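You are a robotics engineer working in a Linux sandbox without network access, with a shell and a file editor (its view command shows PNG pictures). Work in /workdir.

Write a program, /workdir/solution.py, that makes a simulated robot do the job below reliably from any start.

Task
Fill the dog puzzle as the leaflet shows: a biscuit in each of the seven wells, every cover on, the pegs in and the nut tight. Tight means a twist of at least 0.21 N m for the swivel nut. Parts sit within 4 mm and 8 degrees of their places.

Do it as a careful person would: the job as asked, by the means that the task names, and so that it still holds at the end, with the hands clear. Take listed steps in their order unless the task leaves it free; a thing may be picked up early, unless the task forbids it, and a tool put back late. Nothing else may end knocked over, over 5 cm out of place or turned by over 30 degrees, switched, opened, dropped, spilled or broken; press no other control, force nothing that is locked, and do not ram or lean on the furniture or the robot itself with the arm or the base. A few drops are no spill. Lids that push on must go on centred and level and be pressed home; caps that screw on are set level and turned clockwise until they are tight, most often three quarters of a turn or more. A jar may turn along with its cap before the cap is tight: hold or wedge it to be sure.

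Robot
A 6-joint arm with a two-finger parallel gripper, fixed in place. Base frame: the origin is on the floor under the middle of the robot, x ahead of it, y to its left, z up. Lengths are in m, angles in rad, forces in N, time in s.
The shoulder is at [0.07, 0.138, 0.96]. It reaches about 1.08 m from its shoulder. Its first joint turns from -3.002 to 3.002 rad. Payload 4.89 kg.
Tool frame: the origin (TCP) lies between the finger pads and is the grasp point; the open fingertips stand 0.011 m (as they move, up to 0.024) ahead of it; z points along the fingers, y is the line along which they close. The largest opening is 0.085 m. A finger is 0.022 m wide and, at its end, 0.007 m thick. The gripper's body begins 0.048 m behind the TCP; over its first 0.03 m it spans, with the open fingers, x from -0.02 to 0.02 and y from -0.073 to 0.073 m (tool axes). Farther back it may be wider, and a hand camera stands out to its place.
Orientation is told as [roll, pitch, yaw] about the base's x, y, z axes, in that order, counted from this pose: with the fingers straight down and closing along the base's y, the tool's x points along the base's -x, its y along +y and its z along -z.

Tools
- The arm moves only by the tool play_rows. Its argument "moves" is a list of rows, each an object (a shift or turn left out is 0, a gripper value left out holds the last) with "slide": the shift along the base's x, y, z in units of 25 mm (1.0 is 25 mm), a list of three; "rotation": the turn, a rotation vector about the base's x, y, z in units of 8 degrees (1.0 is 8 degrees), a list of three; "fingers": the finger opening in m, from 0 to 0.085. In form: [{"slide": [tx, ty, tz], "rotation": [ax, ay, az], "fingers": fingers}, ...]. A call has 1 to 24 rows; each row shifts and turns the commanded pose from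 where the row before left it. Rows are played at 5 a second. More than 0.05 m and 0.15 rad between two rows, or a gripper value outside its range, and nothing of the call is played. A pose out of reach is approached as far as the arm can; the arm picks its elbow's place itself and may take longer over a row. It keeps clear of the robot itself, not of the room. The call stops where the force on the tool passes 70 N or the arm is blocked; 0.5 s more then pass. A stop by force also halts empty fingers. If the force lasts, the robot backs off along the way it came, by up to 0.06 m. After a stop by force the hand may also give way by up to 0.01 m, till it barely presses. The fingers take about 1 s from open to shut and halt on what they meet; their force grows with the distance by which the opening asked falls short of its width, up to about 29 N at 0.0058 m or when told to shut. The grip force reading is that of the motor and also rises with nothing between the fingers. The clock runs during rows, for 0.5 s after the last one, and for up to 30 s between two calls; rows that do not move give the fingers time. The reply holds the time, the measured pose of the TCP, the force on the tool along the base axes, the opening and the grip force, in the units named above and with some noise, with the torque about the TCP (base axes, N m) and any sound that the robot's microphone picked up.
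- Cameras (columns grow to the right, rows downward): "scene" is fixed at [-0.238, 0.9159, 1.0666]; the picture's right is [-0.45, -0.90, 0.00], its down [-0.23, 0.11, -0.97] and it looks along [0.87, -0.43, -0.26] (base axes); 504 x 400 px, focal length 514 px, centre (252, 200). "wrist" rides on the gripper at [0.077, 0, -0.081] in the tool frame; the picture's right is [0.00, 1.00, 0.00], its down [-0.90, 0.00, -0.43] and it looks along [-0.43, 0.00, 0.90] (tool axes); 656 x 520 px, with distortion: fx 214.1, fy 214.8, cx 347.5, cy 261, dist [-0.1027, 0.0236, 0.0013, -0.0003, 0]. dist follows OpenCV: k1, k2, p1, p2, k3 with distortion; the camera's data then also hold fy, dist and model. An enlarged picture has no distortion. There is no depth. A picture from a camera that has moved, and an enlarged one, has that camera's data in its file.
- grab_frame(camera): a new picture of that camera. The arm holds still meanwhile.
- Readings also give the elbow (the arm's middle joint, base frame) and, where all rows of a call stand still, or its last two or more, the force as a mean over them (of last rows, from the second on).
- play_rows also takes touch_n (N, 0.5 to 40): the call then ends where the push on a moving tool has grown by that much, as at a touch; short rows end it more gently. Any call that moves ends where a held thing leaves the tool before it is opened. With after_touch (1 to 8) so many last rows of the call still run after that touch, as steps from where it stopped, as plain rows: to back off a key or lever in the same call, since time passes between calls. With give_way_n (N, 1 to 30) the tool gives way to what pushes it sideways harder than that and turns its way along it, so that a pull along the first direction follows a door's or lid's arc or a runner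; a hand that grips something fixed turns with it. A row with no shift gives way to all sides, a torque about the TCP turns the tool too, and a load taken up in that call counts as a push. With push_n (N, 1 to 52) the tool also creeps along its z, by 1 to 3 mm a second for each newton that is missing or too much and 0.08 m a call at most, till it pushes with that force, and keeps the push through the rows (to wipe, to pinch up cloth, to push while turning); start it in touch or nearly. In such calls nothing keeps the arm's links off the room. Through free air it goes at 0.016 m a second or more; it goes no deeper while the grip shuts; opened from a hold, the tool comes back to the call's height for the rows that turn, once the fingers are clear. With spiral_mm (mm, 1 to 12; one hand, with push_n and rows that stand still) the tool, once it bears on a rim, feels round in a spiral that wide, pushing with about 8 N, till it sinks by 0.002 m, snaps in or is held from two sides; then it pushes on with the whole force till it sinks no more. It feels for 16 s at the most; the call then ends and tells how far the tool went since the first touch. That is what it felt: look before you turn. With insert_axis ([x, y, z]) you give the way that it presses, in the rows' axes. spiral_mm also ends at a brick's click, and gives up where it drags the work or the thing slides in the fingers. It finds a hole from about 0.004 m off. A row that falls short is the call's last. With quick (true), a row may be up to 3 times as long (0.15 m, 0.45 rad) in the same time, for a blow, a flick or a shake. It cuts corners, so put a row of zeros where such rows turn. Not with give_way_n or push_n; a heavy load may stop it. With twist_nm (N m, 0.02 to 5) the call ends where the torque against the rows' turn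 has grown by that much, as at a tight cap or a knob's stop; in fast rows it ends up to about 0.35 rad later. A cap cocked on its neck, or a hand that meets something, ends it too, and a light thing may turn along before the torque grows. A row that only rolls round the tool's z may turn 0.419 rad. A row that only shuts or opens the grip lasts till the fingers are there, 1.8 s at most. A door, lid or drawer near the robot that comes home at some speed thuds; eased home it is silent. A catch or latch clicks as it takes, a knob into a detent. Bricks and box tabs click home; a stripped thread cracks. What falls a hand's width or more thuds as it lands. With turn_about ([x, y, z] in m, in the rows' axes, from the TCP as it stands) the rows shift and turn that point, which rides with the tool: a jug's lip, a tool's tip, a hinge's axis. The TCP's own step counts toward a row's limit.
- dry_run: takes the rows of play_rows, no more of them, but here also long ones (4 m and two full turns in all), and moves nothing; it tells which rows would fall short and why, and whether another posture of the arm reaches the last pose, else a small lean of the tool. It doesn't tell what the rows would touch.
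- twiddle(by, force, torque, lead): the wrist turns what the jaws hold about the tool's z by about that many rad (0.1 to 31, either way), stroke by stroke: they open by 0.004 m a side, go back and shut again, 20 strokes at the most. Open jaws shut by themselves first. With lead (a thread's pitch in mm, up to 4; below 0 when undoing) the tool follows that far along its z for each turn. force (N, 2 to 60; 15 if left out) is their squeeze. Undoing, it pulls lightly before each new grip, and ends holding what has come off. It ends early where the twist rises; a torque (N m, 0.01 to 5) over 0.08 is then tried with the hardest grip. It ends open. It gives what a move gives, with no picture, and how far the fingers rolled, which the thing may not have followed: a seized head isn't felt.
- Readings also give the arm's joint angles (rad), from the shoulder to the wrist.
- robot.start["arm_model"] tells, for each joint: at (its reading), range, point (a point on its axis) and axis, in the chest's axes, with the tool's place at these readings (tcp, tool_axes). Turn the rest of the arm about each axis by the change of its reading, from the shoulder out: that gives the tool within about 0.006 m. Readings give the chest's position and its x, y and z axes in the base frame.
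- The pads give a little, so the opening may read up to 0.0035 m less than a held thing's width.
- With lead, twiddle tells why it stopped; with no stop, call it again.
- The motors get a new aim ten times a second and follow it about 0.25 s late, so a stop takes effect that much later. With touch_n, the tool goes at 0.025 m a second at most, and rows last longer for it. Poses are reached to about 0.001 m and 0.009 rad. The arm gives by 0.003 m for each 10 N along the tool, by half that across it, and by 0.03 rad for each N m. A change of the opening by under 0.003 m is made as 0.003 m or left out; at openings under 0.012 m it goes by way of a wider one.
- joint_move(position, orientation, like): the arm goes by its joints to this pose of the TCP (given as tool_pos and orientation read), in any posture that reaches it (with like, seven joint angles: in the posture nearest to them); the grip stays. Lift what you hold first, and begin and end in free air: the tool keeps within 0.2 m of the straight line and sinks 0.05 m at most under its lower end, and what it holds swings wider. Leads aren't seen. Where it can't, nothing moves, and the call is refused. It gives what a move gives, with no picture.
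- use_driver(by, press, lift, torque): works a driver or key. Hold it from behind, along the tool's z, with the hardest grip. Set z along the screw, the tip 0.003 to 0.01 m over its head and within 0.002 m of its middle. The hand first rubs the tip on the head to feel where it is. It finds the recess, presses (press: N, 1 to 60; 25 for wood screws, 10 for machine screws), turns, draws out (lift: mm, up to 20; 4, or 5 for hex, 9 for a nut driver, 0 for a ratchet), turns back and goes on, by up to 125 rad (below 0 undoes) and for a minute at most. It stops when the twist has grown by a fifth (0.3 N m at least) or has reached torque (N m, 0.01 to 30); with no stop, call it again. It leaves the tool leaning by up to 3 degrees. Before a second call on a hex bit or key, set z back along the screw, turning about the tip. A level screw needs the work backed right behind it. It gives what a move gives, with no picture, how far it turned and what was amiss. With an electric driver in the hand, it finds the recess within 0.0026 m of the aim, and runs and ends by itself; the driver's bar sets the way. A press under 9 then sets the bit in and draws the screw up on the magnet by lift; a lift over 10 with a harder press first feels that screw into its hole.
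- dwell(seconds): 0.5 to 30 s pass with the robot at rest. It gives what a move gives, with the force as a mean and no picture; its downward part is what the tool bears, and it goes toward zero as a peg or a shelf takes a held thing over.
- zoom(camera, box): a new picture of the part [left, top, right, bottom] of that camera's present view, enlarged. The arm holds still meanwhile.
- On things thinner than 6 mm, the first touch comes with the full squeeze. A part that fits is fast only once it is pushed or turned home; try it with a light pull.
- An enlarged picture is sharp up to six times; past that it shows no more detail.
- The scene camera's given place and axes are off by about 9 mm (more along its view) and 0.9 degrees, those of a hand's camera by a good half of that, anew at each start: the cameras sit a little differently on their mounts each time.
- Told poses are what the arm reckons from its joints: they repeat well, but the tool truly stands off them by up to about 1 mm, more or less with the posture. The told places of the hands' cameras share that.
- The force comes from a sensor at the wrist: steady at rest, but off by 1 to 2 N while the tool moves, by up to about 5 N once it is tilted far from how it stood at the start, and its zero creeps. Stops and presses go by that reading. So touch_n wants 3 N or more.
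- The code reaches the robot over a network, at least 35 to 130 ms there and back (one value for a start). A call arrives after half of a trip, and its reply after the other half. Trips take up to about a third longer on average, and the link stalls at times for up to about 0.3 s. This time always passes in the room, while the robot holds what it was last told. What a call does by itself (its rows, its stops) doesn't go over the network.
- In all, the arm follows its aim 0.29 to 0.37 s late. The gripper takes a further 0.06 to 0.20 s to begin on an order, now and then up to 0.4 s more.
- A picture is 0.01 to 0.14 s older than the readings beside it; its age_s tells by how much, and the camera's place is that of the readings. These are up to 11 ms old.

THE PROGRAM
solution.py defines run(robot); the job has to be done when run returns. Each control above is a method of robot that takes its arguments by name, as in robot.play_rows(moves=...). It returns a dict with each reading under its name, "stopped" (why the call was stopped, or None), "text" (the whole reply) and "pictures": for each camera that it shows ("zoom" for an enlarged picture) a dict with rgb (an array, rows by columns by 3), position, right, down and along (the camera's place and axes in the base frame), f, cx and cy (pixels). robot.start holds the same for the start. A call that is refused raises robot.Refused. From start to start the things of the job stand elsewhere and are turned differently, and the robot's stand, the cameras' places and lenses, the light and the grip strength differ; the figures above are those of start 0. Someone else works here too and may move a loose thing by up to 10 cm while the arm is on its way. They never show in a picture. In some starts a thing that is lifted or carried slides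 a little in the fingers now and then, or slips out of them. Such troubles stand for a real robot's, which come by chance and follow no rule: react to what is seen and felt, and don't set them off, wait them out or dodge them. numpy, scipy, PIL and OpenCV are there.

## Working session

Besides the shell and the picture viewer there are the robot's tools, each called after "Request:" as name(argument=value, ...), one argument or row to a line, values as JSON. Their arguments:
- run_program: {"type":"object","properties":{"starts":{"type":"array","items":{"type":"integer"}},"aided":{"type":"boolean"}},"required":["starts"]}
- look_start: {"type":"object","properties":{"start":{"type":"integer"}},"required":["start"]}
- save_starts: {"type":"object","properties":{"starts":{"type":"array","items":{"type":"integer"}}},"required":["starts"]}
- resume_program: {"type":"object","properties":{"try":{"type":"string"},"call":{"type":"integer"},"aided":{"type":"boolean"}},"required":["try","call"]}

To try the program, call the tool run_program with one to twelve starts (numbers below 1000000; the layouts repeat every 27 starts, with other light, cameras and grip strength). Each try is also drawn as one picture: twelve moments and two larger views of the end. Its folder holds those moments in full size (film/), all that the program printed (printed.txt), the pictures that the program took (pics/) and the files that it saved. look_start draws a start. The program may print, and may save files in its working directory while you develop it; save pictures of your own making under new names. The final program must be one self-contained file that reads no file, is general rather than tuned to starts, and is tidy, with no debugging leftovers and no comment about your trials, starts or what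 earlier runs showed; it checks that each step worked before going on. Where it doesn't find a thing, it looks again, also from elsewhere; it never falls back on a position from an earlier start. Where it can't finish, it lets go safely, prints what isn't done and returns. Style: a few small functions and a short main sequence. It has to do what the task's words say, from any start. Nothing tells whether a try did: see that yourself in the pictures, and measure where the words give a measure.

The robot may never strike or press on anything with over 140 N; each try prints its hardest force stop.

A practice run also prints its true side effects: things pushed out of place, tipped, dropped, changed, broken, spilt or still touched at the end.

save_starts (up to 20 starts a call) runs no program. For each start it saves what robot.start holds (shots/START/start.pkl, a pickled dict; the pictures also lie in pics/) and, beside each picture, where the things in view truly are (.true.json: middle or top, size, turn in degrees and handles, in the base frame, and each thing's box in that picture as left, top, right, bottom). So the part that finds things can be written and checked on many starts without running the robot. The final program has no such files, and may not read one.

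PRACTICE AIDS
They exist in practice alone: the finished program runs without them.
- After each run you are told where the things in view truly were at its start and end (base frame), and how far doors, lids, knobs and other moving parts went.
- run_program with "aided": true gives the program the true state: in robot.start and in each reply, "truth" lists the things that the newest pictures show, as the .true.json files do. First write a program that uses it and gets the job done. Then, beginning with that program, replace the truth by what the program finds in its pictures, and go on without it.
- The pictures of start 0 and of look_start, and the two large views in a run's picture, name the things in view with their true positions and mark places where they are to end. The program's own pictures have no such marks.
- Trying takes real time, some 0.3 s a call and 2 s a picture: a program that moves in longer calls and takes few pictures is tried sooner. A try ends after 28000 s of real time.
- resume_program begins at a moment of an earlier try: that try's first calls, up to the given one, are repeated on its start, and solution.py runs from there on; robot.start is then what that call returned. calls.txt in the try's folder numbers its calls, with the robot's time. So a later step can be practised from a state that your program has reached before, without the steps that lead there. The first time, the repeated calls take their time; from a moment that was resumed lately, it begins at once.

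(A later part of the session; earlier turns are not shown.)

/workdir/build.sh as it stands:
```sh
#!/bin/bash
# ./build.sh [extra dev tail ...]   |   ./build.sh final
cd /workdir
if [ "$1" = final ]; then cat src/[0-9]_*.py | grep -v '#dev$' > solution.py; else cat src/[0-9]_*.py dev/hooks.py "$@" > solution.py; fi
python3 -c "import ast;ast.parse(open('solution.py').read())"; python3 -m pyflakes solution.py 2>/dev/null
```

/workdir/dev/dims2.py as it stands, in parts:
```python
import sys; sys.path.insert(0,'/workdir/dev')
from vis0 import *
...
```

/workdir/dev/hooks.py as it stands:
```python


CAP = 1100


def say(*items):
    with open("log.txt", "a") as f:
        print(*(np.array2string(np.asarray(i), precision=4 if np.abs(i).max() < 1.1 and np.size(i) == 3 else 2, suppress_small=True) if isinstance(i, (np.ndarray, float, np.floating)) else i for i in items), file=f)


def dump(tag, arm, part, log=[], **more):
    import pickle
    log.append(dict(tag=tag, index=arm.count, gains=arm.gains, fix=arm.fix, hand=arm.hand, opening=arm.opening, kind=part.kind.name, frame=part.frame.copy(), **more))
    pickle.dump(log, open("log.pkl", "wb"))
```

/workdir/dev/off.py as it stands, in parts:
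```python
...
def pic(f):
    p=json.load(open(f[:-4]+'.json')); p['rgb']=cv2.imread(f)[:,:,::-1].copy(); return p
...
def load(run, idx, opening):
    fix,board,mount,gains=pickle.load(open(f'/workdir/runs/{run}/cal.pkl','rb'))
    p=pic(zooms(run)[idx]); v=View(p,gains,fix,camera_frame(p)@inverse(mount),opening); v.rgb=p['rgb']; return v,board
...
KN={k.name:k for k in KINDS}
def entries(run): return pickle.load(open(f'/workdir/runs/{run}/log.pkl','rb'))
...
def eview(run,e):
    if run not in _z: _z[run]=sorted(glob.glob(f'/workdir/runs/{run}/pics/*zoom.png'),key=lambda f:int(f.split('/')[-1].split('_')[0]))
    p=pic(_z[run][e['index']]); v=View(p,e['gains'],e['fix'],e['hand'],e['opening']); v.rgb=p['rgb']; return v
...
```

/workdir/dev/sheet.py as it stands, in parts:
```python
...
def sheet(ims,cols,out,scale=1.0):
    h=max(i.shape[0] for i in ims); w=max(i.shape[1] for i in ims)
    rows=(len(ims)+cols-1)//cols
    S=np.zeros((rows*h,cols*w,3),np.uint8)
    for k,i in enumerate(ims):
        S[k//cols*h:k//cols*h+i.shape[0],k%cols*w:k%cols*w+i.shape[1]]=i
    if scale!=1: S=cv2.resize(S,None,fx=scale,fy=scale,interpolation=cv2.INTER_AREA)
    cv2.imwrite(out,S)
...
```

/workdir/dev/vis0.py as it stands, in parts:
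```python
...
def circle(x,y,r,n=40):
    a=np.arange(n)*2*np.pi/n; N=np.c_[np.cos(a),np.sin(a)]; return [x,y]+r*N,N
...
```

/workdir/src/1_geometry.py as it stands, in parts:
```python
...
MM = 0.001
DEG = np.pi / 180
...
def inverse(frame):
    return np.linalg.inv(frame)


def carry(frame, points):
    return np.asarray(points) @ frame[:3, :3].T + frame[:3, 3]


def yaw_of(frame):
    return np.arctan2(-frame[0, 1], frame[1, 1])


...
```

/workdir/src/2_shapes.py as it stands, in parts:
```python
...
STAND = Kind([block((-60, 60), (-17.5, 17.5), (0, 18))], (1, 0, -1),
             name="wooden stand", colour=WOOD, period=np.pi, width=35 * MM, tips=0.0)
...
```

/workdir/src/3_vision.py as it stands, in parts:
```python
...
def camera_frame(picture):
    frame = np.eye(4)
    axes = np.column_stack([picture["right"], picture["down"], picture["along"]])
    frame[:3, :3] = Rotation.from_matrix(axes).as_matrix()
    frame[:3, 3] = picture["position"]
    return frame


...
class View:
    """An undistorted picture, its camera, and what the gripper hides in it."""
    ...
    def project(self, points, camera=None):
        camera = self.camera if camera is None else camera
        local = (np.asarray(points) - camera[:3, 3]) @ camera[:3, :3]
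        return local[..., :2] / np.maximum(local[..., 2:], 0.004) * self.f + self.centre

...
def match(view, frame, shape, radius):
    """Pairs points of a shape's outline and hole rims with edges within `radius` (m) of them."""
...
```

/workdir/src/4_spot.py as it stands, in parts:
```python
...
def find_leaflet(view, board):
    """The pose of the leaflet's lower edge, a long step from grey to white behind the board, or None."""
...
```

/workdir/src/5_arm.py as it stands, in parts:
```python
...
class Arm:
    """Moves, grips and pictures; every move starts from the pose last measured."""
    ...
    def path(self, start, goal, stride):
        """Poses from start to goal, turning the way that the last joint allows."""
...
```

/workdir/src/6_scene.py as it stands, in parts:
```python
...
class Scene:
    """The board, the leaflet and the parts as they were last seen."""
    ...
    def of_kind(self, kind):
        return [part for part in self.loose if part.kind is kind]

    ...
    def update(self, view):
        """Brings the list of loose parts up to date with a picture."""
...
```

```bash
cd /workdir; ./build.sh; nproc
```

```text
2
```

Request:
run_program(
  starts=[7,0,2],
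)

```text
start 7: the program ran to its end; ended at 599 s after 369 calls; force stops 0; side effects: none; picture: runs/013_start7/film.png
truly, at the start (base frame, m): dog puzzle board middle [0.472, 0.532, 0.765], turned -45.0 degrees; dog biscuit middle [0.133, 0.802, 0.749], turned -16.0 degrees; dog biscuit middle [0.177, 0.77, 0.749], turned 4.0 degrees; dog biscuit middle [0.22, 0.738, 0.749], turned 24.0 degrees; dog biscuit middle [0.264, 0.706, 0.749], turned 44.0 degrees; dog biscuit middle [0.186, 0.829, 0.749], turned 64.0 degrees; dog biscuit middle [0.23, 0.797, 0.749], turned 84.0 degrees; dog biscuit middle [0.273, 0.765, 0.749], turned 104.0 degrees; puzzle slider middle [0.387, 0.393, 0.755], turned -14.0 degrees; puzzle slider middle [0.681, 0.277, 0.755], turned -42.0 degrees; swivel bone middle [0.066, 0.698, 0.745], turned 139.0 degrees; locking peg middle [0.612, 0.602, 0.762], turned 91.0 degrees; locking peg middle [0.528, 0.247, 0.762], turned -82.0 degrees; locking peg middle [0.916, 0.36, 0.762], turned 33.0 degrees; round lid middle [0.633, 0.185, 0.757], turned -156.0 degrees; square lid middle [0.608, 0.33, 0.757], turned -140.0 degrees
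truly, at the end (base frame, m): dog puzzle board middle [0.472, 0.532, 0.765], turned -45.0 degrees; dog biscuit middle [0.608, 0.486, 0.753], turned -63.0 degrees; puzzle slider middle [0.457, 0.459, 0.782], turned -45.0 degrees; puzzle slider middle [0.399, 0.517, 0.782], turned -45.0 degrees; swivel bone middle [0.452, 0.61, 0.772], turned -45.0 degrees; locking peg middle [0.483, 0.433, 0.771], turned 1.0 degrees; locking peg middle [0.372, 0.544, 0.771], turned 39.0 degrees; locking peg middle [0.768, 0.415, 0.749], turned 99.0 degrees; round lid middle [0.633, 0.185, 0.757], turned -156.0 degrees; square lid middle [0.608, 0.33, 0.757], turned -140.0 degrees; hexagonal lid middle [0.728, 0.197, 0.757], turned -139.0 degrees; swivel nut middle [0.47, 0.323, 0.748], turned -32.0 degrees; peg holder middle [0.748, 0.369, 0.749], turned -45.0 degrees; puzzle leaflet middle [0.696, 0.758, 0.873], turned -43.0 degrees
bone: the fingers did not close on the bone
peg 3: the peg slipped out of the fingers
peg 3: the fingers met something on their way down
peg 3: the peg cannot be gripped where it lies
peg 3: the peg cannot be gripped where it lies
peg 3: the peg cannot be gripped where it lies
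peg 3: the peg cannot be gripped where it lies
peg 3: the peg cannot be gripped where it lies
peg 3: the peg cannot be gripped where it lies
peg 3: the peg cannot be gripped where it lies
peg 3: the peg cannot be gripped where it lies
Stopped: peg 3 could not be put in

start 0: the program ran to its end; ended at 715 s after 337 calls; force stops 0; side effects: none; picture: runs/013_start0/film.png
truly, at the start (base frame, m): dog puzzle board middle [0.581, 0.588, 0.765], turned 48.0 degrees; dog biscuit middle [0.291, 0.841, 0.749], turned -27.0 degrees; dog biscuit middle [0.329, 0.801, 0.749], turned -7.0 degrees; dog biscuit middle [0.366, 0.762, 0.749], turned 13.0 degrees; dog biscuit middle [0.403, 0.723, 0.749], turned 33.0 degrees; dog biscuit middle [0.348, 0.857, 0.749], turned 53.0 degrees; dog biscuit middle [0.386, 0.818, 0.749], turned 73.0 degrees; dog biscuit middle [0.423, 0.779, 0.749], turned 93.0 degrees; puzzle slider middle [0.745, 0.469, 0.755], turned -137.0 degrees; puzzle slider middle [0.99, 0.156, 0.755], turned -25.0 degrees; swivel bone middle [0.305, 0.629, 0.745], turned 109.0 degrees; locking peg middle [0.803, 0.524, 0.762], turned 96.0 degrees; locking peg middle [0.652, 0.453, 0.762], turned 55.0 degrees; locking peg middle [0.744, 0.355, 0.762], turned 10.0 degrees; round lid middle [0.81, 0.312, 0.757], turned -124.0 degrees; square lid middle [0.786, 0.234, 0.757], turned 62.0 degrees
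truly, at the end (base frame, m): dog puzzle board middle [0.581, 0.588, 0.765], turned 47.0 degrees; puzzle slider middle [0.654, 0.577, 0.782], turned -133.0 degrees; puzzle slider middle [0.599, 0.516, 0.782], turned 47.0 degrees; swivel bone middle [0.504, 0.565, 0.772], turned 47.0 degrees; locking peg middle [0.573, 0.489, 0.771], turned 113.0 degrees; locking peg middle [0.679, 0.604, 0.771], turned 73.0 degrees; locking peg middle [0.461, 0.517, 0.781], turned 42.0 degrees; round lid middle [0.567, 0.669, 0.778], turned -91.0 degrees; square lid middle [0.636, 0.658, 0.778], turned 138.0 degrees; hexagonal lid middle [0.62, 0.726, 0.778], turned 107.0 degrees; swivel nut middle [0.504, 0.564, 0.785], turned -72.0 degrees; puzzle leaflet middle [0.869, 0.746, 0.873], turned -55.0 degrees; small baking sheet middle [0.367, 0.8, 0.744], turned -47.0 degrees; peg holder middle [0.889, 0.369, 0.749], turned -45.0 degrees
The puzzle is filled and closed.

start 2: the program ran to its end; ended at 728 s after 345 calls; force stops 0; side effects: none; picture: runs/013_start2/film.png
truly, at the start (base frame, m): dog puzzle board middle [0.564, 0.449, 0.765], turned -131.0 degrees; dog biscuit middle [0.322, 0.726, 0.749], turned -15.0 degrees; dog biscuit middle [0.365, 0.694, 0.749], turned 5.0 degrees; dog biscuit middle [0.409, 0.663, 0.749], turned 25.0 degrees; dog biscuit middle [0.453, 0.632, 0.749], turned 45.0 degrees; dog biscuit middle [0.374, 0.753, 0.749], turned 65.0 degrees; dog biscuit middle [0.418, 0.722, 0.749], turned 85.0 degrees; dog biscuit middle [0.462, 0.69, 0.749], turned 105.0 degrees; puzzle slider middle [0.896, 0.055, 0.755], turned -86.0 degrees; puzzle slider middle [0.579, 0.213, 0.755], turned 113.0 degrees; swivel bone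 middle [0.308, 0.52, 0.745], turned 55.0 degrees; locking peg middle [0.622, 0.294, 0.762], turned 61.0 degrees; locking peg middle [0.79, 0.412, 0.762], turned 144.0 degrees; locking peg middle [0.702, 0.214, 0.762], turned 33.0 degrees; round lid middle [0.844, 0.373, 0.757], turned -111.0 degrees; square lid middle [0.965, 0.337, 0.757], turned -170.0 degrees
truly, at the end (base frame, m): dog puzzle board middle [0.564, 0.448, 0.765], turned -131.0 degrees; puzzle slider middle [0.544, 0.52, 0.782], turned -131.0 degrees; puzzle slider middle [0.49, 0.458, 0.782], turned 49.0 degrees; swivel bone middle [0.641, 0.475, 0.772], turned -131.0 degrees; locking peg middle [0.466, 0.43, 0.771], turned 95.0 degrees; locking peg middle [0.569, 0.548, 0.771], turned 178.0 degrees; locking peg middle [0.682, 0.524, 0.781], turned 66.0 degrees; round lid middle [0.579, 0.369, 0.778], turned -107.0 degrees; square lid middle [0.51, 0.378, 0.778], turned -131.0 degrees; hexagonal lid middle [0.529, 0.31, 0.778], turned 109.0 degrees; swivel nut middle [0.64, 0.475, 0.785], turned 95.0 degrees; puzzle leaflet middle [0.855, 0.629, 0.873], turned -58.0 degrees; peg holder middle [0.819, 0.298, 0.749], turned -45.0 degrees; small baking sheet middle [0.403, 0.701, 0.744], turned -35.0 degrees
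The puzzle is filled and closed.
```

```bash
cd /workdir; cat runs/013_start7/log.txt | cut -c1-220
```

```text
cal [ 6.28 -3.54 -0.35] [0.4717 0.5318 0.7668] -44.99 0.73
biscuit 1 27
  seen [0.2634 0.7062 0.7433] -0. 0.92 0.89
  grip 22.4 6.7 [-0.55 -0.16  1.49] roll -3.42 8.67 lean 0. True
  held [-0.03 -0.61 -0.    0.    0.   -0.    0.86] [ 1.1  -0.61 -1.19  0.49 -2.4  -0.01  0.92]
  board [ 0.19 -0.01] -0.05 0.74
  down [ 0.8246 -0.0496  0.2108] [-0.2  0.9  0.6]
biscuit 2 58
  seen [0.2731 0.7647 0.7433] -0. 0.92 0.89
  grip 22.4 8.1 [-0.2097  0.1104  0.0057] roll -4.71 0.7 lean 0. True
  held [ 0.11 -0.6   0.    0.   -0.    0.    0.83] [ 2.11 -0.69 -1.95 -0.36 -5.09  0.04  0.94]
  board [-0.23 -0.22] 0.02 0.76
  down [0.6074 0.0574 0.4508] [-0.9  0.2 -0.2]
biscuit 3 84
  seen [0.2203 0.738  0.7433] -0. 0.93 0.94
  grip 23.1 5.6 [-0.0926  0.1815  0.8544] roll 7.48 40.42 lean 0. True
  held [ 0.02 -0.55 -0.    0.    0.   -0.    0.88] [ 1.07 -0.39 -1.44  2.13  0.42 -0.    1.  ]
  board [ 0.32 -0.03] 0.01 0.82
  down [ 0.5688  0.7486 -0.0559] [0.1 0.5 0.2]
biscuit 4 103
  seen [0.2296 0.797  0.7432] -0. 0.92 0.77
  grip 22.9 7.8 [-0.4832 -0.4932 -0.299 ] roll 6.48 -43.75 lean 0. True
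  held [-0.1  -0.56 -0.01  0.    0.   -0.    0.94] [ 0.9  -0.52 -1.27  0.85 -0.15 -0.    1.  ]
  board [-0.03  0.03] -0.07 0.89
  down [0.1389 0.2935 0.6334] [-0.2  0.3  0. ]
biscuit 5 124
  seen [0.1765 0.77   0.7432] 0. 0.93 0.92
  grip 22.9 8.3 [-0.2283 -0.05   -0.5625] roll 3.52 -7.23 lean 0. True
  held [ 0.03 -0.56  0.    0.    0.   -0.    0.96] [ 0.92 -0.55 -1.01  1.32 -1.36 -0.    0.96]
  board [0.03 0.34] 0.07 0.91
  down [0.4484 0.3844 0.2402] [-1.   0.7 -0.2]
biscuit 6 145
  seen [0.1861 0.8286 0.7431] 0. 0.92 0.87
  grip 22.9 8.4 [-0.4152  0.1128 -0.2212] roll 2.86 -3.15 lean 0. True
  held [ 0.52 -0.7  -0.   -0.    0.   -0.    0.82] [ 1.29 -1.01 -0.85 -3.8  -1.23  0.02  0.94]
  board [ 0.18 -0.03] 0.01 0.92
  down [-0.1477  0.2069  0.0688] [0.1 0.2 0.1]
biscuit 7 168
  seen [0.1331 0.8018 0.7431] 0. 0.93 0.92
  grip 23.1 9.3 [-0.4503  0.0587 -0.4527] roll -0.21 -1.04 lean 0. True
  held [ 0.5  -0.63  0.   -0.    0.    0.    0.9 ] [ 3.01 -0.74 -2.62 -0.25 -4.99 -0.    1.  ]
  board [-0.19  0.05] -0.03 0.94
  down [ 0.6395  0.1781 -0.1883] [-0.3  0.8 -0.4]
slider 1 191
  seen [0.3867 0.3934 0.7396] 165.74 0.98 1.
  grip 17.7 42.9 [ 0.19 -0.39 -1.17] roll 25.64 -0.04 lean 0. True
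  held [ 0.16 -0.51  0.    0.   -0.   -0.02  0.86] [ 0.44 -0.46  0.49  0.26 -3.29 -0.11  0.96]
  board [0.03 0.  ] 0.05 0.77
  down [ 0.65   -0.5163  0.3124] [-0.2  0.6  0.6]
  press [ 0.75   -0.5163  0.2124] [-1.  -0.3  5.2]
  pushed -2.49 [ 0.7 -0.8  0.1] 0.
slider 2 231
  seen [0.6811 0.2769 0.7395] 138.14 0.95 1.
  grip 17.7 43. [ 0.1068  0.328  -0.6594] roll 35.47 -5.45 lean 0. True
  held [ 0.92 -0.56  0.    0.    0.   -0.31  0.84] [ 1.2  -0.55  1.22 -0.11 -5.17 -0.29  0.91]
  board [-0.55 -0.17] -0.05 0.87
  down [-0.26  0.09  8.62] [ 0.7  0.8 -0.2]
  press [ 0.24 -0.01  7.82] [0.  1.7 5.8]
  held [-0.63 -0.04 -0.    0.    0.   -0.36  0.95] [-0.66  0.01  1.39 -0.16 -3.61 -0.26  0.96]
  board [0.33 0.22] -0.04 0.81
  down [0.0153 0.4055 0.8436] [ 0.   0.9 -0.2]
  press [-0.0847  0.1055  0.6436] [-0.2  1.7  5.5]
  pushed -2.29 [-1.1  1.6 -0.2] 0.
bone 281
  seen [0.0662 0.6972 0.7395] 138.93 0.87 0.89
  grip 0. 34.4 [ 0.1423  0.0588 -0.2683] roll 60.53 -91.75 lean 0. True
  SETBACK the fingers did not close on the bone
bone 297
  seen [0.1401 0.6403 0.7395] 138.23 0.85 0.53
  examined [0.1452 0.6361 0.7397] 138.07 0.62 0.83
  grip 40. 42.7 [-0.0576  0.7217 -0.3095] roll 67.86 -91.75 lean 0.62 True
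  held [ 0.36 -0.14 -0.01  0.   -0.    0.42  0.71] [ 0.43 -0.21 -0.96  0.92  0.21  0.35  0.76]
  board [ 0.26 -0.35] 0.13 0.81
  down [0.243  0.4968 0.5214] [ 0.   0.5 -0.7]
  press [0.743  0.5968 0.3214] [-5.2 -2.4 15.7]
peg 1 345
  seen [0.6115 0.6016 0.7395] 0. 0.92 0.95
  grip 17.7 42.8 [ 0.1301 -0.2765  0.3201] roll 6.8 -75.99 lean 4. True
  held [ 0.17 -0.23  0.01  0.   -0.    0.    0.86] [ 1.21 -0.14 -1.64  0.88  0.47  0.06  1.  ]
  board [-0.15  0.16] -0.13 1.
  down [-0.29 -0.41 -1.59] [ 2.4 -0.1 -0.3]
  press [-0.09 -0.41 -1.69] [-0.6 -2.6 15.9]
peg 2 378
  seen [0.5278 0.2467 0.7395] 0. 0.93 0.93
  grip 17.7 42.8 [ 0.1107 -0.2405  0.6438] roll 1.79 85.49 lean 4. True
  held [ 0.08 -0.71  0.01  0.   -0.    0.    0.98] [ 1.29 -0.79 -1.95  0.17  0.75  0.01  0.98]
  board [ 0.21 -0.32] 0.08 0.99
  down [ 0.6198  0.5499 -0.1036] [-0.2 -0.1  0.6]
  press [ 0.6198  0.6499 -0.1036] [ 0.1 -3.7 13.9]
peg 3 408
  seen [0.9156 0.3597 0.7395] 0. 0.93 0.98
  grip 17.7 42.9 [0.5378 0.1804 1.0504] roll 0.51 -7.08 lean 8. True
  STOP stopped in row 9: the held thing left the tool; the commanded pose is now the measured one
  LOST [0.7515 0.452  0.8716] 0. 32.
  SETBACK the peg slipped out of the fingers
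  search [(np.float64(0.8), [0.762, 0.415, 0.748])]
peg 3 427
  seen [0.7857 0.4141 0.7629] -180. 0.8 0.27
  examined [0.7898 0.4186 0.749 ] -171.04 90.35 0.92
  SETBACK the fingers met something on their way down
peg 3 452
  seen [0.7858 0.4143 0.7626] -180. 0.81 0.27
  examined [0.7897 0.4185 0.7491] -170.99 90.54 0.94
  SETBACK the peg cannot be gripped where it lies
peg 3 466
  seen [0.7857 0.414  0.7626] -180. 0.81 0.31
  examined [0.7897 0.4185 0.7495] -171.13 90.34 0.9
  SETBACK the peg cannot be gripped where it lies
peg 3 482
  search [(1.0, [0.763, 0.414, 0.749])]
  seen [0.786  0.4143 0.7621] -180. 0.8 0.28
  examined [0.7897 0.4184 0.7488] -170.99 90.6 0.93
  SETBACK the peg cannot be gripped where it lies
peg 3 501
  search [(1.0, [0.763, 0.414, 0.749])]
  seen [0.7855 0.4141 0.7629] -180. 0.8 0.28
  examined [0.7897 0.4185 0.7492] -171.03 90.1 0.91
  SETBACK the peg cannot be gripped where it lies
peg 3 521
  search [(1.0, [0.763, 0.414, 0.749])]
  seen [0.7855 0.4141 0.7627] -180. 0.81 0.29
  examined [0.7897 0.4184 0.7492] -170.93 90.56 0.95
  SETBACK the peg cannot be gripped where it lies
peg 3 540
  search [(1.0, [0.763, 0.414, 0.749])]
  seen [0.7857 0.4146 0.7629] -180. 0.81 0.27
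  examined [0.7897 0.4186 0.7487] -170.93 90.1 0.9
  SETBACK the peg cannot be gripped where it lies
peg 3 560
  search [(1.0, [0.763, 0.414, 0.749])]
  seen [0.7857 0.414  0.763 ] -180. 0.81 0.31
  examined [0.7899 0.4185 0.7488] -170.97 90.51 0.91
  SETBACK the peg cannot be gripped where it lies
peg 3 580
  search [(1.0, [0.763, 0.414, 0.749])]
  seen [0.7856 0.414  0.7627] -180. 0.81 0.27
  examined [0.79   0.4185 0.749 ] -170.99 90.49 0.93
  SETBACK the peg cannot be gripped where it lies
```

View /workdir/runs/013_start0/film.png

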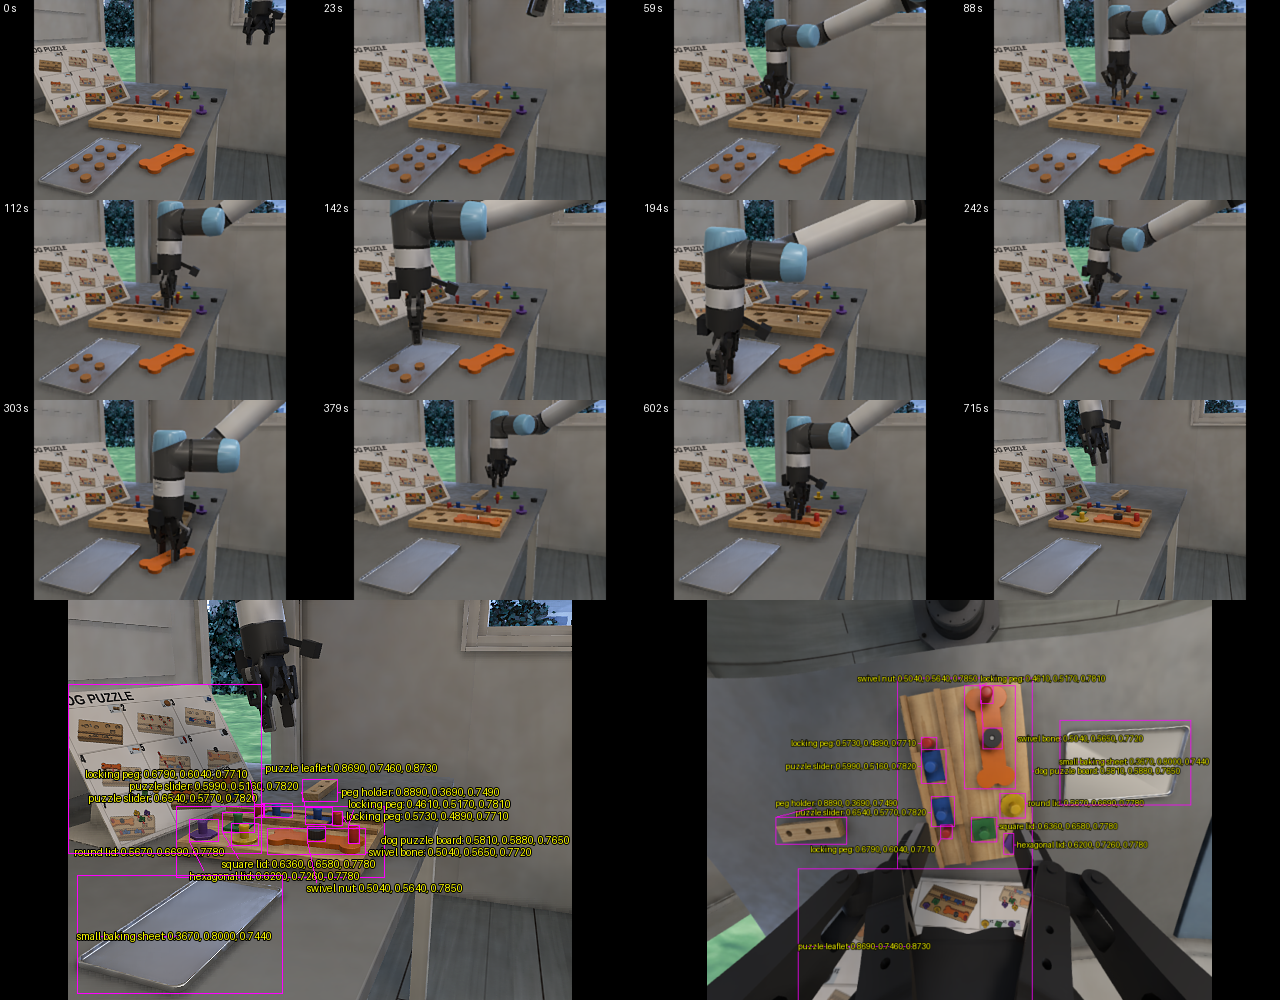

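```bash
cd /workdir; sed -n '/slider 1/,$p' runs/013_start0/log.txt | cut -c1-200; echo; sed -n '/slider 1/,$p' runs/013_start2/log.txt | cut -c1-200; cat dev/off.py dev/sheet.py
```

```text
slider 1 205
  seen [0.7441 0.4687 0.7384] 43.27 0.97 1.
  grip 17.5 28.5 [ 0.4667  0.2549 -0.3144] roll 3.14 -3.24 lean 0. True
  held [ 0.37 -0.24 -0.   -0.    0.   -0.11  0.9 ] [ 0.66 -0.4  -0.36 -1.19 -0.8  -0.44  0.96]
  board [-0.09 -0.36] 0.03 0.98
  down [-0.0664  0.1979  0.2194] [ 0.3 -0.1  0.7]
  press [-0.0664  0.2979  0.2194] [-0.7 -0.8  5.7]
  pushed -2.61 [0.8 0.5 0.1] 8.
slider 2 244
  seen [0.9894 0.156  0.7384] 154.87 0.92 1.
  grip 17.5 29.3 [ 0.2209  0.1313 -0.6404] roll 3.65 47.93 lean 8. True
  held [ 0.08 -0.41 -0.01 -0.02 -0.   -0.14  0.99] [ 0.45 -0.4  -0.56  0.39 -0.48 -0.13  0.99]
  board [0.69 0.27] 0.03 0.91
  down [-0.1261  0.1586  0.1919] [ 0.6 -0.1  0.5]
  press [-0.1261  0.1586  0.1919] [-0.9 -0.8  7. ]
  pushed -1.58 [-0.5 -1.3  0.1] 0.
bone 289
  seen [0.3047 0.629  0.7384] 108.46 0.88 0.92
  grip 40.1 28.2 [-0.7591 -0.2954  0.3525] roll 51.15 6.61 lean 0. True
  held [-0.37 -0.24 -0.01  0.    0.    0.32  0.76] [-0.34 -0.22 -0.2   0.8  -0.11  0.35  0.75]
  board [-0.8  -0.11] -0.14 0.92
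  down [-0.4098 -0.2508 -0.4194] [0.6 0.  0. ]
  press [ 0.3902  0.3492 -0.7194] [-1.4 -0.3 14.8]
peg 1 322
  seen [0.6515 0.4522 0.7384] -0. 0.93 0.97
  grip 17.5 29.3 [0.6334 0.1682 0.6284] roll 2.89 11.86 lean 4. True
  held [-0.75 -0.31 -0.06 -0.   -0.    0.    0.62] [ 1.06 -0.31 -3.51  0.13  0.41  0.01  0.91]
  board [0.16 0.03] 0.01 0.96
  down [ 0.7  -0.12 -1.96] [0.  0.1 1.3]
  press [ 0.8  -0.02 -2.06] [-0.4  1.  12.2]
peg 2 346
  seen [0.8018 0.5239 0.7384] 0. 0.93 0.98
  grip 17.5 28.7 [-0.0135 -0.1263 -0.0521] roll 3.31 15.22 lean 4. True
  held [-0.18 -0.21  0.01  0.   -0.   -0.    0.75] [ 0.02 -0.1  -0.47  0.26  0.24 -0.02  0.82]
  board [-0.29  0.11] 0.07 0.99
  down [-0.2391 -0.192  -0.0162] [ 0.2 -0.1  1. ]
  press [-0.1391 -0.192  -0.1162] [-2.4 -1.9 13. ]
peg 3 376
  seen [0.7427 0.3542 0.7384] -0. 0.92 0.94
  grip 17.5 28.9 [ 0.7349 -0.3805  0.4863] roll -2.4 7.22 lean 0. True
  held [ 0.17 -0.29 -0.    0.   -0.    0.    0.51] [ 1.27 -0.24 -2.02  0.31  0.15  0.    0.61]
  board [ 0.96 -0.49] -0.07 0.83
  down [-0.1371 -0.33    0.09  ] [ 0.3 -0.3  0.5]
  press [-0.1371 -0.33   -0.01  ] [-2.1 -2.9 13.2]
nut 403
  seen [0.6959 0.1857 0.7384] 0. 0.98 0.99
  grip 29.3 28.7 [ 0.162  -0.1221  0.3916] roll -4.62 6.51 lean 0. True
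  held [ 0.07 -0.31 -0.   -0.   -0.    0.    0.98] [ 0.31 -0.33 -0.27 -0.25 -0.42 -0.    0.98]
  board [-0.98  0.65] 0.08 0.96
  down [0.2594 0.337  0.1908] [1.5 2.5 0. ]
  press [0.3594 0.237  0.1908] [0.7 2.2 6.1]
  twiddle 18.5 7 None [-0.15  0.26 -1.92] 44.4
  twiddle 15.71 6 None [-0.15  0.56 -1.74] 44.4
  twiddle 3.49 4 the twist at the wrist rose to the torque asked for [ 0.1544  0.2559 -0.112 ] 44.4
  twiddle 0. 2 the twist at the wrist rose to the torque asked for [ 0.1544  0.6559 -0.5175] 44.4
round lid 617
  seen [0.8099 0.3117 0.7384] -0. 0.99 0.85
  grip 17.5 28.7 [-0.4534 -0.1    -0.3313] roll 1.92 3.94 lean 0. True
  held [-0.34 -0.22 -0.   -0.   -0.    0.    0.91] [-0.14 -0.19 -1.62  0.16  2.8   0.01  0.85]
  board [-0.19  0.32] -0.23 0.99
  down [ 0.4125 -0.0971 -0.2171] [ 0.4 -0.4  0.5]
  press [ 0.5125 -0.0971 -0.3171] [-1.8 -3.1 13.5]
square lid 647
  seen [0.7853 0.2342 0.7384] 62.33 0.96 1.
  grip 17.5 28.9 [ 0.2107 -0.1013  0.2536] roll -5.45 37.36 lean 0. True
  held [ 0.39  0.08 -0.   -0.    0.   -0.47  0.82] [ 1.09 -0.01 -1.13 -0.09 -0.38 -0.41  0.95]
  board [ 0.19 -0.38] 0.38 0.93
  down [0.37 0.83 2.66] [0.5 0.  0.2]
  press [ 0.4677  0.7334 -1.0431] [-2.2 -3.  12.9]
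hexagonal lid 681
  seen [0.5789 0.3369 0.7384] -3.47 0.96 0.84
  grip 17.5 28.9 [-0.0484  0.1829 -0.0117] roll -24.69 3.81 lean 4. True
  held [ 0.2  -0.63 -0.01  0.03  0.    0.39  0.91] [ 1.18 -0.23 -0.33  0.77 -2.09  0.53  0.97]
  board [-0.1   0.28] -0.3 0.99
  down [ 0.55 -0.07  3.49] [ 0.6 -0.5 -0.1]
  press [ 0.4518  0.0297 -0.1081] [-1.4 -3.  13.9]

slider 1 198
  seen [0.5801 0.2132 0.7396] 112.66 0.89 1.
  seen [0.5801 0.2136 0.7396] 112.63 0.89 0.99
  seen [0.5799 0.2139 0.7396] 112.72 0.89 1.
  grip 17.7 28.8 [ 0.5754  0.2062 -0.1863] roll 74.13 -13.69 lean 0. True
  held [ 0.7   0.18  0.    0.   -0.   -0.12  0.98] [ 0.67  0.22  0.18  0.67 -0.14 -0.    0.99]
  board [-0.38 -0.28] -0.04 0.91
  down [-0.3605 -0.045  -0.2087] [ 0.1 -0.2 -0.1]
  press [-0.2605 -0.045  -0.2087] [-1.5 -1.   6.9]
  pushed -1.84 [-0.8 -1.9  0.1] 0.
slider 2 246
  seen [0.8978 0.055  0.7396] 93.49 0.94 1.
  grip 17.7 28.6 [ 0.6321 -0.5878 -0.4945] roll 8.91 -78.32 lean 0. True
  held [-0.    0.21  0.   -0.   -0.    0.09  0.76] [-0.03  0.17  1.2  -0.08 -3.58  0.01  0.93]
  board [-0.23 -0.02] -0.04 0.89
  down [-0.31  0.42  1.74] [ 0.1 -0.6 -0.2]
  press [-0.5135  0.2202  0.9418] [-3.9 -0.2  6. ]
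  pushed -0.16 [ 0.4  0.  -0.4] 0.
bone 290
  seen [0.3099 0.5194 0.7396] 54.91 0.85 0.92
  grip 40. 28.8 [-0.7749 -0.1355  0.6856] roll 4.03 -160.09 lean 0. True
  held [-0.07  0.02 -0.01 -0.   -0.   -0.09  0.79] [ 0.   -0.04 -0.32 -0.95 -0.28 -0.16  0.8 ]
  board [-0.07 -0.47] 0.15 0.91
  down [ 0.4   0.14 22.78] [ 0.1 -0.6 -0.1]
  STOP stopped in row 6: it sank and bears again, or is held from two sides; the commanded pose is now the measured one
  SPIRAL [-0.7  -1.46 -0.22] [ 0.  -0.3 -0.8]
  press [-0.6  -1.36 -0.32] [-2.4 -3.3 10.7]
peg 1 329
  seen [0.6223 0.2943 0.7396] 0. 0.93 0.97
  grip 17.7 28.7 [-0.4144 -0.2108 -0.4348] roll -0.46 15.98 lean 4. True
  held [-0.19  0.03  0.01  0.    0.   -0.    0.77] [-0.85 -0.01  1.14 -0.1   0.1   0.01  0.84]
  board [0.12 0.49] -0.09 0.98
  down [-0.0041  0.3021 -0.1933] [ 0.2 -0.2 -0.1]
  press [ 0.0959  0.5021 -0.1933] [-3.1 -1.8 14.3]
peg 2 358
  seen [0.7905 0.4122 0.7396] -0. 0.95 0.98
  grip 17.7 28.6 [-0.3058  0.0067 -0.129 ] roll -5.14 11.87 lean 4. True
  held [-0.24  0.2  -0.02  0.   -0.    0.    0.96] [ 0.63  0.28 -1.72  0.03  0.83  0.    0.98]
  board [-0.15  0.28] 0.01 1.
  down [-0.5372  0.1675  0.0866] [ 0.3 -0.6 -0.3]
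  press [-0.4372  0.1675  0.0866] [-2.6 -3.2 13.9]
peg 3 387
  seen [0.7021 0.2141 0.7396] -0. 0.94 0.98
  grip 17.7 28.7 [0.0722 0.6051 0.3126] roll -7.03 3.43 lean 0. True
  held [-0.02 -0.23  0.   -0.   -0.   -0.    0.95] [ 0.49 -0.41 -1.06 -0.63  0.62 -0.01  0.98]
  board [ 0.23 -0.24] 0.04 0.97
  down [-0.4988  0.4749  0.0933] [ 0.3 -0.4  0. ]
  press [-0.1988  0.3749 -0.2067] [-3.  -3.1 14.5]
nut 416
  seen [0.9282 0.2155 0.7396] 0. 0.98 0.97
  grip 29.2 28.7 [0.3578 0.2272 0.4141] roll -5.33 5.02 lean 0. True
  held [ 0.03  0.18  0.   -0.   -0.    0.    0.97] [-0.08  0.21  0.12  0.19  0.23  0.    0.97]
  board [-0.43  0.22] -0.01 0.98
  down [-0.2449  0.2177  0.0801] [ 0.2 -0.8 -0.3]
  press [-0.2449  0.2177 -0.0199] [-1.2 -0.9  5.4]
  twiddle 18.5 7 None [-1.08 -1.09 -3.41] 44.4
  twiddle 15.71 6 None [-1.38 -0.79 -1.23] 44.4
  twiddle 3.47 4 the twist at the wrist rose to the torque asked for [-1.0766 -0.2869 -0.4002] 44.4
  twiddle 0. 2 the twist at the wrist rose to the torque asked for [ 0.2234 -0.0869  0.6907] 44.4
round lid 631
  seen [0.8453 0.3731 0.7396] 0. 0.99 0.91
  grip 17.7 28.8 [ 0.1287 -0.2132 -0.6179] roll -1.56 -4.19 lean 0. True
  held [-0.59  0.08 -0.    0.   -0.    0.    0.88] [-0.65  0.03 -2.04 -0.39  4.5  -0.01  0.86]
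  board [ 0.41 -0.01] -0.01 0.98
  down [-0.2455  0.0547  0.0636] [-0.2 -1.1 -0.4]
  press [-0.1455  0.1547 -0.0364] [-3.2 -2.5 13.6]
square lid 657
  seen [0.9664 0.3376 0.7396] 9.7 0.93 1.
  grip 17.7 28.9 [-0.0195  0.2217  0.0663] roll -3.01 25.58 lean 17. True
  held [ 0.67  0.28 -0.2   0.    0.    0.    0.98] [-0.49  0.28  0.59  0.19  2.01  0.11  1.  ]
  board [-0.33  0.32] -0.28 0.82
  down [-0.45 -0.53  4.79] [0.9 1.2 0.8]
  STOP stopped in row 6: it sank and bears again, or is held from two sides; the commanded pose is now the measured one
  SPIRAL [ 0.35  1.77 -0.11] [-0.6 -1.3 -0.3]
  press [ 0.35  1.67 -0.21] [-2.5 -1.8 13.6]
hexagonal lid 697
  seen [0.7334 0.1401 0.7397] 34.06 0.96 0.93
  grip 17.7 28.5 [-0.26  0.59 -1.46] roll 3.53 -0.96 lean 0. True
  held [ 0.29  0.17 -0.   -0.   -0.   -0.67  0.88] [ 0.62  0.1   2.02  0.41 -5.3   0.16  0.94]
  board [ 0.16 -0.34] 0.27 0.93
  down [0.3626 0.0124 0.0871] [ 0.3 -0.8  0.3]
  press [0.3626 0.0124 0.0871] [-3.3 -2.1 14.7]
import sys; sys.path.insert(0,'/workdir')
from solution import *
import solution as S
import pickle,json,glob
from sheet import sheet
def pic(f):
    p=json.load(open(f[:-4]+'.json')); p['rgb']=cv2.imread(f)[:,:,::-1].copy(); return p
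def zooms(run): return sorted(glob.glob(f'/workdir/runs/{run}/pics/*zoom.png'))
def truth(s): return json.load(open(f'/workdir/shots/{s}/pics/000_scene.true.json'))['things']
def load(run, idx, opening):
    fix,board,mount,gains=pickle.load(open(f'/workdir/runs/{run}/cal.pkl','rb'))
    p=pic(zooms(run)[idx]); v=View(p,gains,fix,camera_frame(p)@inverse(mount),opening); v.rgb=p['rgb']; return v,board
def draw(im,view,frame,solids,col=(0,255,255)):
    m=view.cover(frame,solids).astype(np.uint8)
    cs,_=cv2.findContours(m,cv2.RETR_LIST,cv2.CHAIN_APPROX_NONE); cv2.drawContours(im,cs,-1,col,1)
KN={k.name:k for k in KINDS}
def entries(run): return pickle.load(open(f'/workdir/runs/{run}/log.pkl','rb'))
_z={}
def eview(run,e):
    if run not in _z: _z[run]=sorted(glob.glob(f'/workdir/runs/{run}/pics/*zoom.png'),key=lambda f:int(f.split('/')[-1].split('_')[0]))
    p=pic(_z[run][e['index']]); v=View(p,e['gains'],e['fix'],e['hand'],e['opening']); v.rgb=p['rgb']; return v
def overlay(v,kind,frame,hidden=None,r=0.8*MM):
    im=v.rgb[:,:,::-1].copy()
    pts,n,found,clear=match(v,frame,kind,r,hidden)
    for a in v.project(carry(frame,pts)): cv2.circle(im,tuple(np.round(a).astype(int)),1,(0,255,255),-1)
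    cs,_=cv2.findContours(v.hidden.astype(np.uint8),cv2.RETR_LIST,cv2.CHAIN_APPROX_NONE); cv2.drawContours(im,cs,-1,(0,255,0),1)
    return im
import sys,cv2,numpy as np,glob
def sheet(ims,cols,out,scale=1.0):
    h=max(i.shape[0] for i in ims); w=max(i.shape[1] for i in ims)
    rows=(len(ims)+cols-1)//cols
    S=np.zeros((rows*h,cols*w,3),np.uint8)
    for k,i in enumerate(ims):
        S[k//cols*h:k//cols*h+i.shape[0],k%cols*w:k%cols*w+i.shape[1]]=i
    if scale!=1: S=cv2.resize(S,None,fx=scale,fy=scale,interpolation=cv2.INTER_AREA)
    cv2.imwrite(out,S)
if __name__=='__main__':
    run=glob.glob(f'/workdir/runs/{int(sys.argv[1]):03d}_*')[0]
    cols=int(sys.argv[2]); scale=float(sys.argv[3]); ims=[]
    for n in sys.argv[4:]:
        rng=range(int(n.split('-')[0]),int(n.split('-')[-1])+1)
        for k in rng:
            for f in sorted(glob.glob(f'{run}/pics/{k:03d}_*.png')):
                im=cv2.imread(f); cv2.putText(im,str(k),(5,25),0,0.9,(0,255,255),2); ims.append(im)
    sheet(ims,cols,'/workdir/view/a.png',scale)
```

```bash
cd /workdir; cat > dev/show.py <<'E'
import sys; sys.path.insert(0,'/workdir/dev')
from off import *
def overlay(v,kind,frame,r=0.8*MM):
    im=v.rgb[:,:,::-1].copy()
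    pts,n,found,clear=match(v,frame,kind,r)
    for a in v.project(carry(frame,pts)): cv2.circle(im,tuple(np.round(a).astype(int)),1,(0,255,255),-1)
    return im
if __name__=='__main__':
    run,tag,cols,scale=sys.argv[1],sys.argv[2],int(sys.argv[3]),float(sys.argv[4])
    es=[e for e in entries(run) if e['tag']==tag]
    if len(sys.argv)>5: es=eval('es['+sys.argv[5]+']')
    ims=[]
    for e in es:
        v=eview(run,e); im=overlay(v,KN[e['kind']],e['frame']); cv2.putText(im,str(e['index']),(5,25),0,0.9,(0,255,255),2); ims.append(im)
    sheet(ims,cols,'/workdir/view/a.png',scale)
E
python3 dev/show.py 013_start7 examine 3 0.7 3:9; cp view/a.png view/b.png; python3 dev/show.py 013_start2 placed 5 0.45
```

```text
(no output)
```

View /workdir/view/b.png

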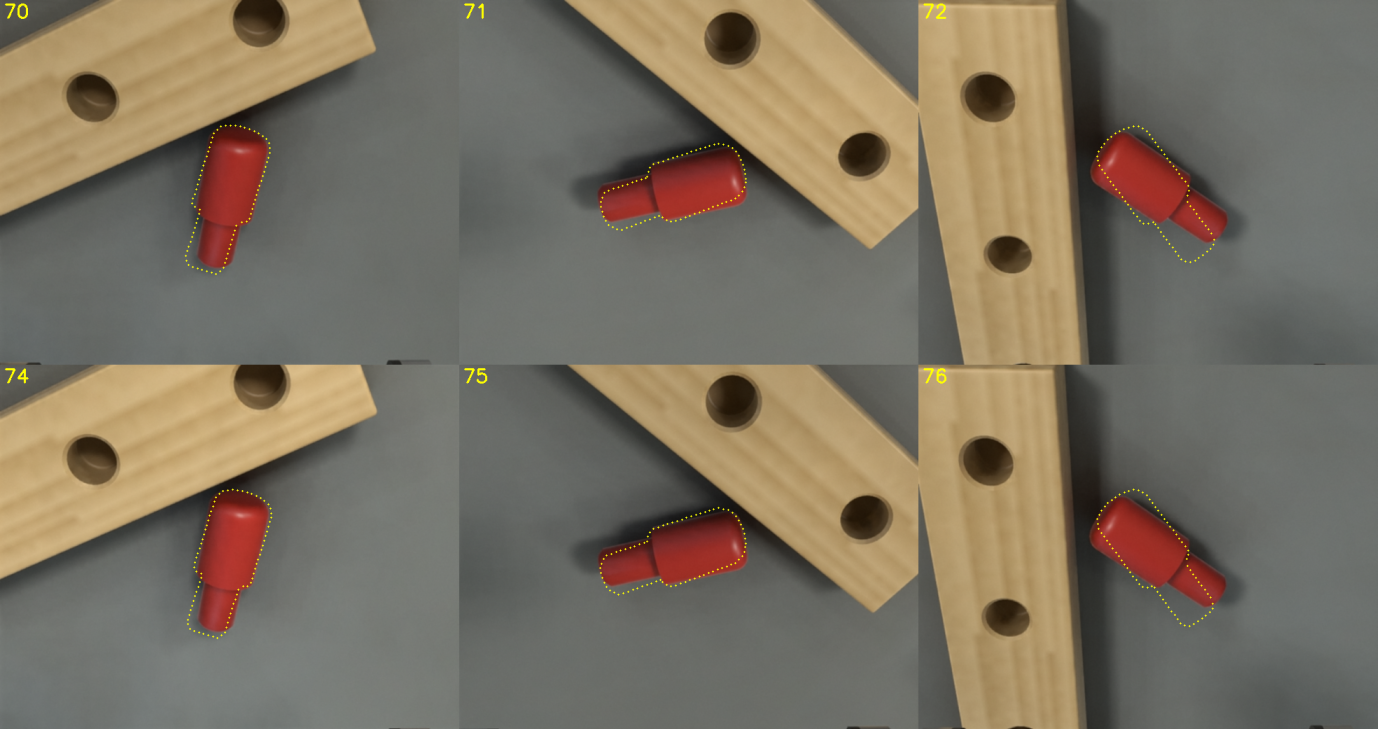

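View /workdir/view/a.png

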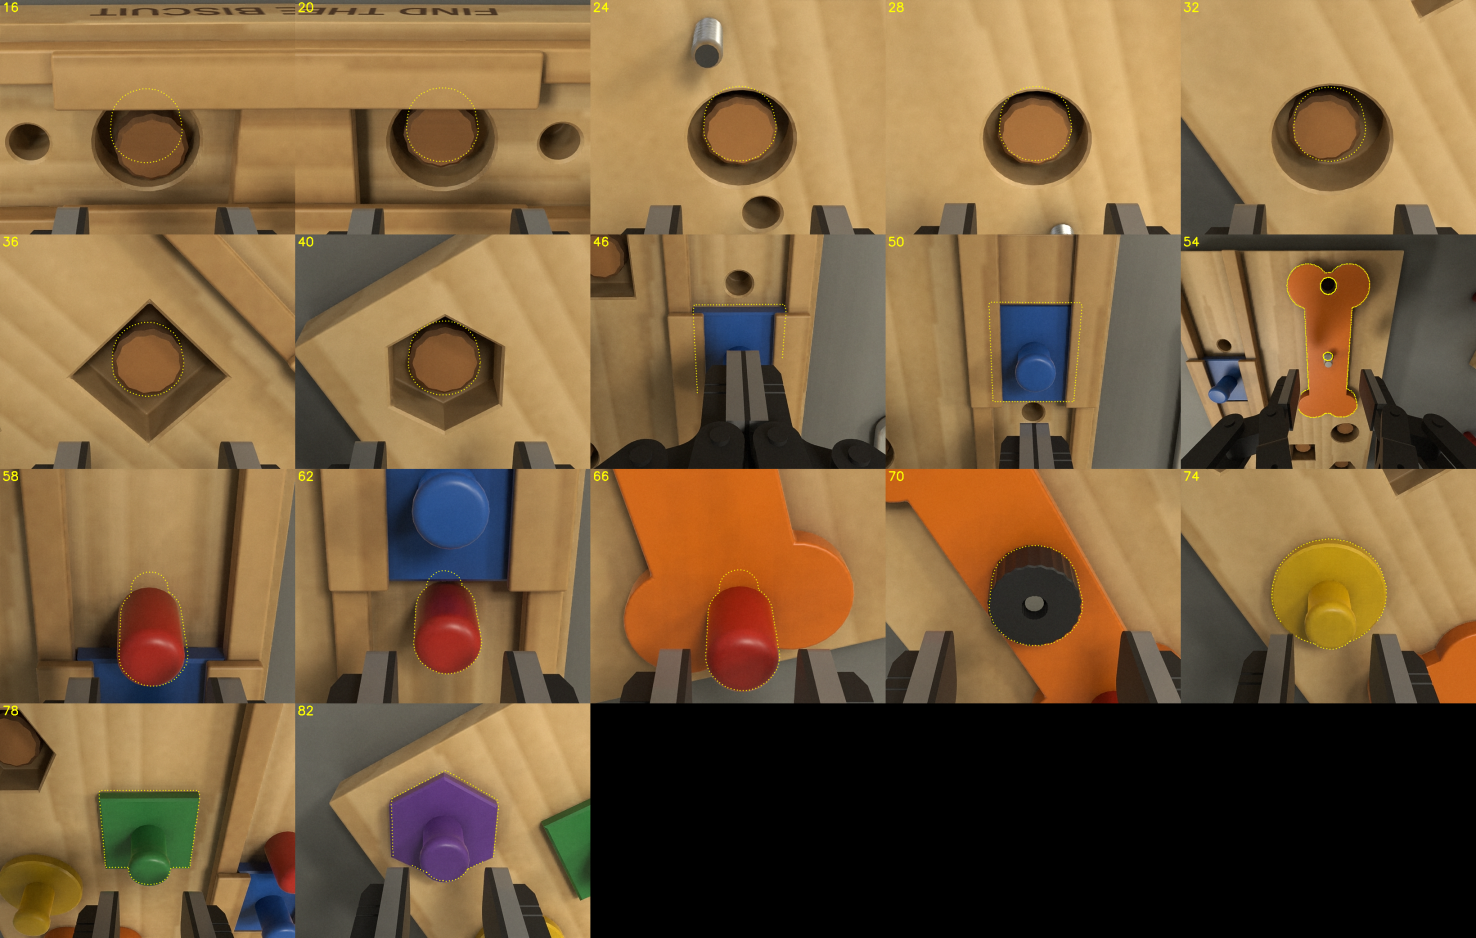

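```bash
cd /workdir; python3 - <<'E'
import sys; sys.path.insert(0,'dev')
from off import *
seen=set()
for s in range(20):
    for f in glob.glob(f'shots/{s}/pics/*.true.json'):
        for t in json.load(open(f))['things']:
            k=(t['name'],tuple(t.get('size',[])))
            if k not in seen and t['name'] in('peg holder','small baking sheet','puzzle leaflet'): seen.add(k); print(s,{a:b for a,b in t.items() if a!='box'})
run='013_start7'; es=entries(run)
e0=es[0]; Z=sorted(glob.glob(f'runs/{run}/pics/*zoom.png'),key=lambda f:int(f.split('/')[-1].split('_')[0]))
st=pickle.load(open('shots/7/start.pkl','rb'))
class R: start=st
S.CAP=1e9
arm=Arm(R)
board=[e for e in es if 'board' in e][0]['board']
def V(i,op=0.02):
    p=pic(Z[i]); return View(p,e0['gains'],e0['fix'],camera_frame(p)@inverse(arm.mount),op)
views=[V(i) for i in range(7,13)]
sc=Scene(board,find_leaflet(views[3],board))
for v in views:
    sc.update(v); print([(round(p.score,2),np.round(p.middle,3).tolist(),round(yaw_of(p.frame)/DEG)) for p in sc.of_kind(STAND)])
for e in es:
    if e['tag']=='seen':
        sc.update(eview(run,e)); print(e['index'],e['kind'],[(round(p.score,2),np.round(p.middle,3).tolist(),round(yaw_of(p.frame)/DEG)) for p in sc.of_kind(STAND)])
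        if e['index']>66: break
E
```

```text
[]
[]
[(np.float64(0.81), [0.746, 0.37, 0.749], 135)]
[(np.float64(0.87), [0.73, 0.387, 0.749], 135)]
[(np.float64(0.79), [0.746, 0.371, 0.749], 135)]
[(np.float64(0.82), [0.742, 0.374, 0.749], 135)]
13 biscuit [(np.float64(0.82), [0.742, 0.374, 0.749], 135)]
17 biscuit [(np.float64(0.82), [0.742, 0.374, 0.749], 135)]
21 biscuit [(np.float64(0.82), [0.742, 0.374, 0.749], 135)]
25 biscuit [(np.float64(0.82), [0.742, 0.374, 0.749], 135)]
29 biscuit [(np.float64(0.82), [0.742, 0.374, 0.749], 135)]
33 biscuit [(np.float64(0.82), [0.742, 0.374, 0.749], 135)]
37 biscuit [(np.float64(0.82), [0.742, 0.374, 0.749], 135)]
41 slider [(np.float64(0.82), [0.742, 0.374, 0.749], 135)]
45 slider [(np.float64(0.75), [0.725, 0.391, 0.749], 135)]
51 bone [(np.float64(0.75), [0.725, 0.391, 0.749], 135)]
52 bone [(np.float64(0.75), [0.725, 0.391, 0.749], 135)]
59 peg [(np.float64(0.75), [0.725, 0.391, 0.749], 135)]
63 peg [(np.float64(0.75), [0.725, 0.391, 0.749], 135)]
67 peg [(np.float64(0.75), [0.725, 0.391, 0.749], 135)]
```

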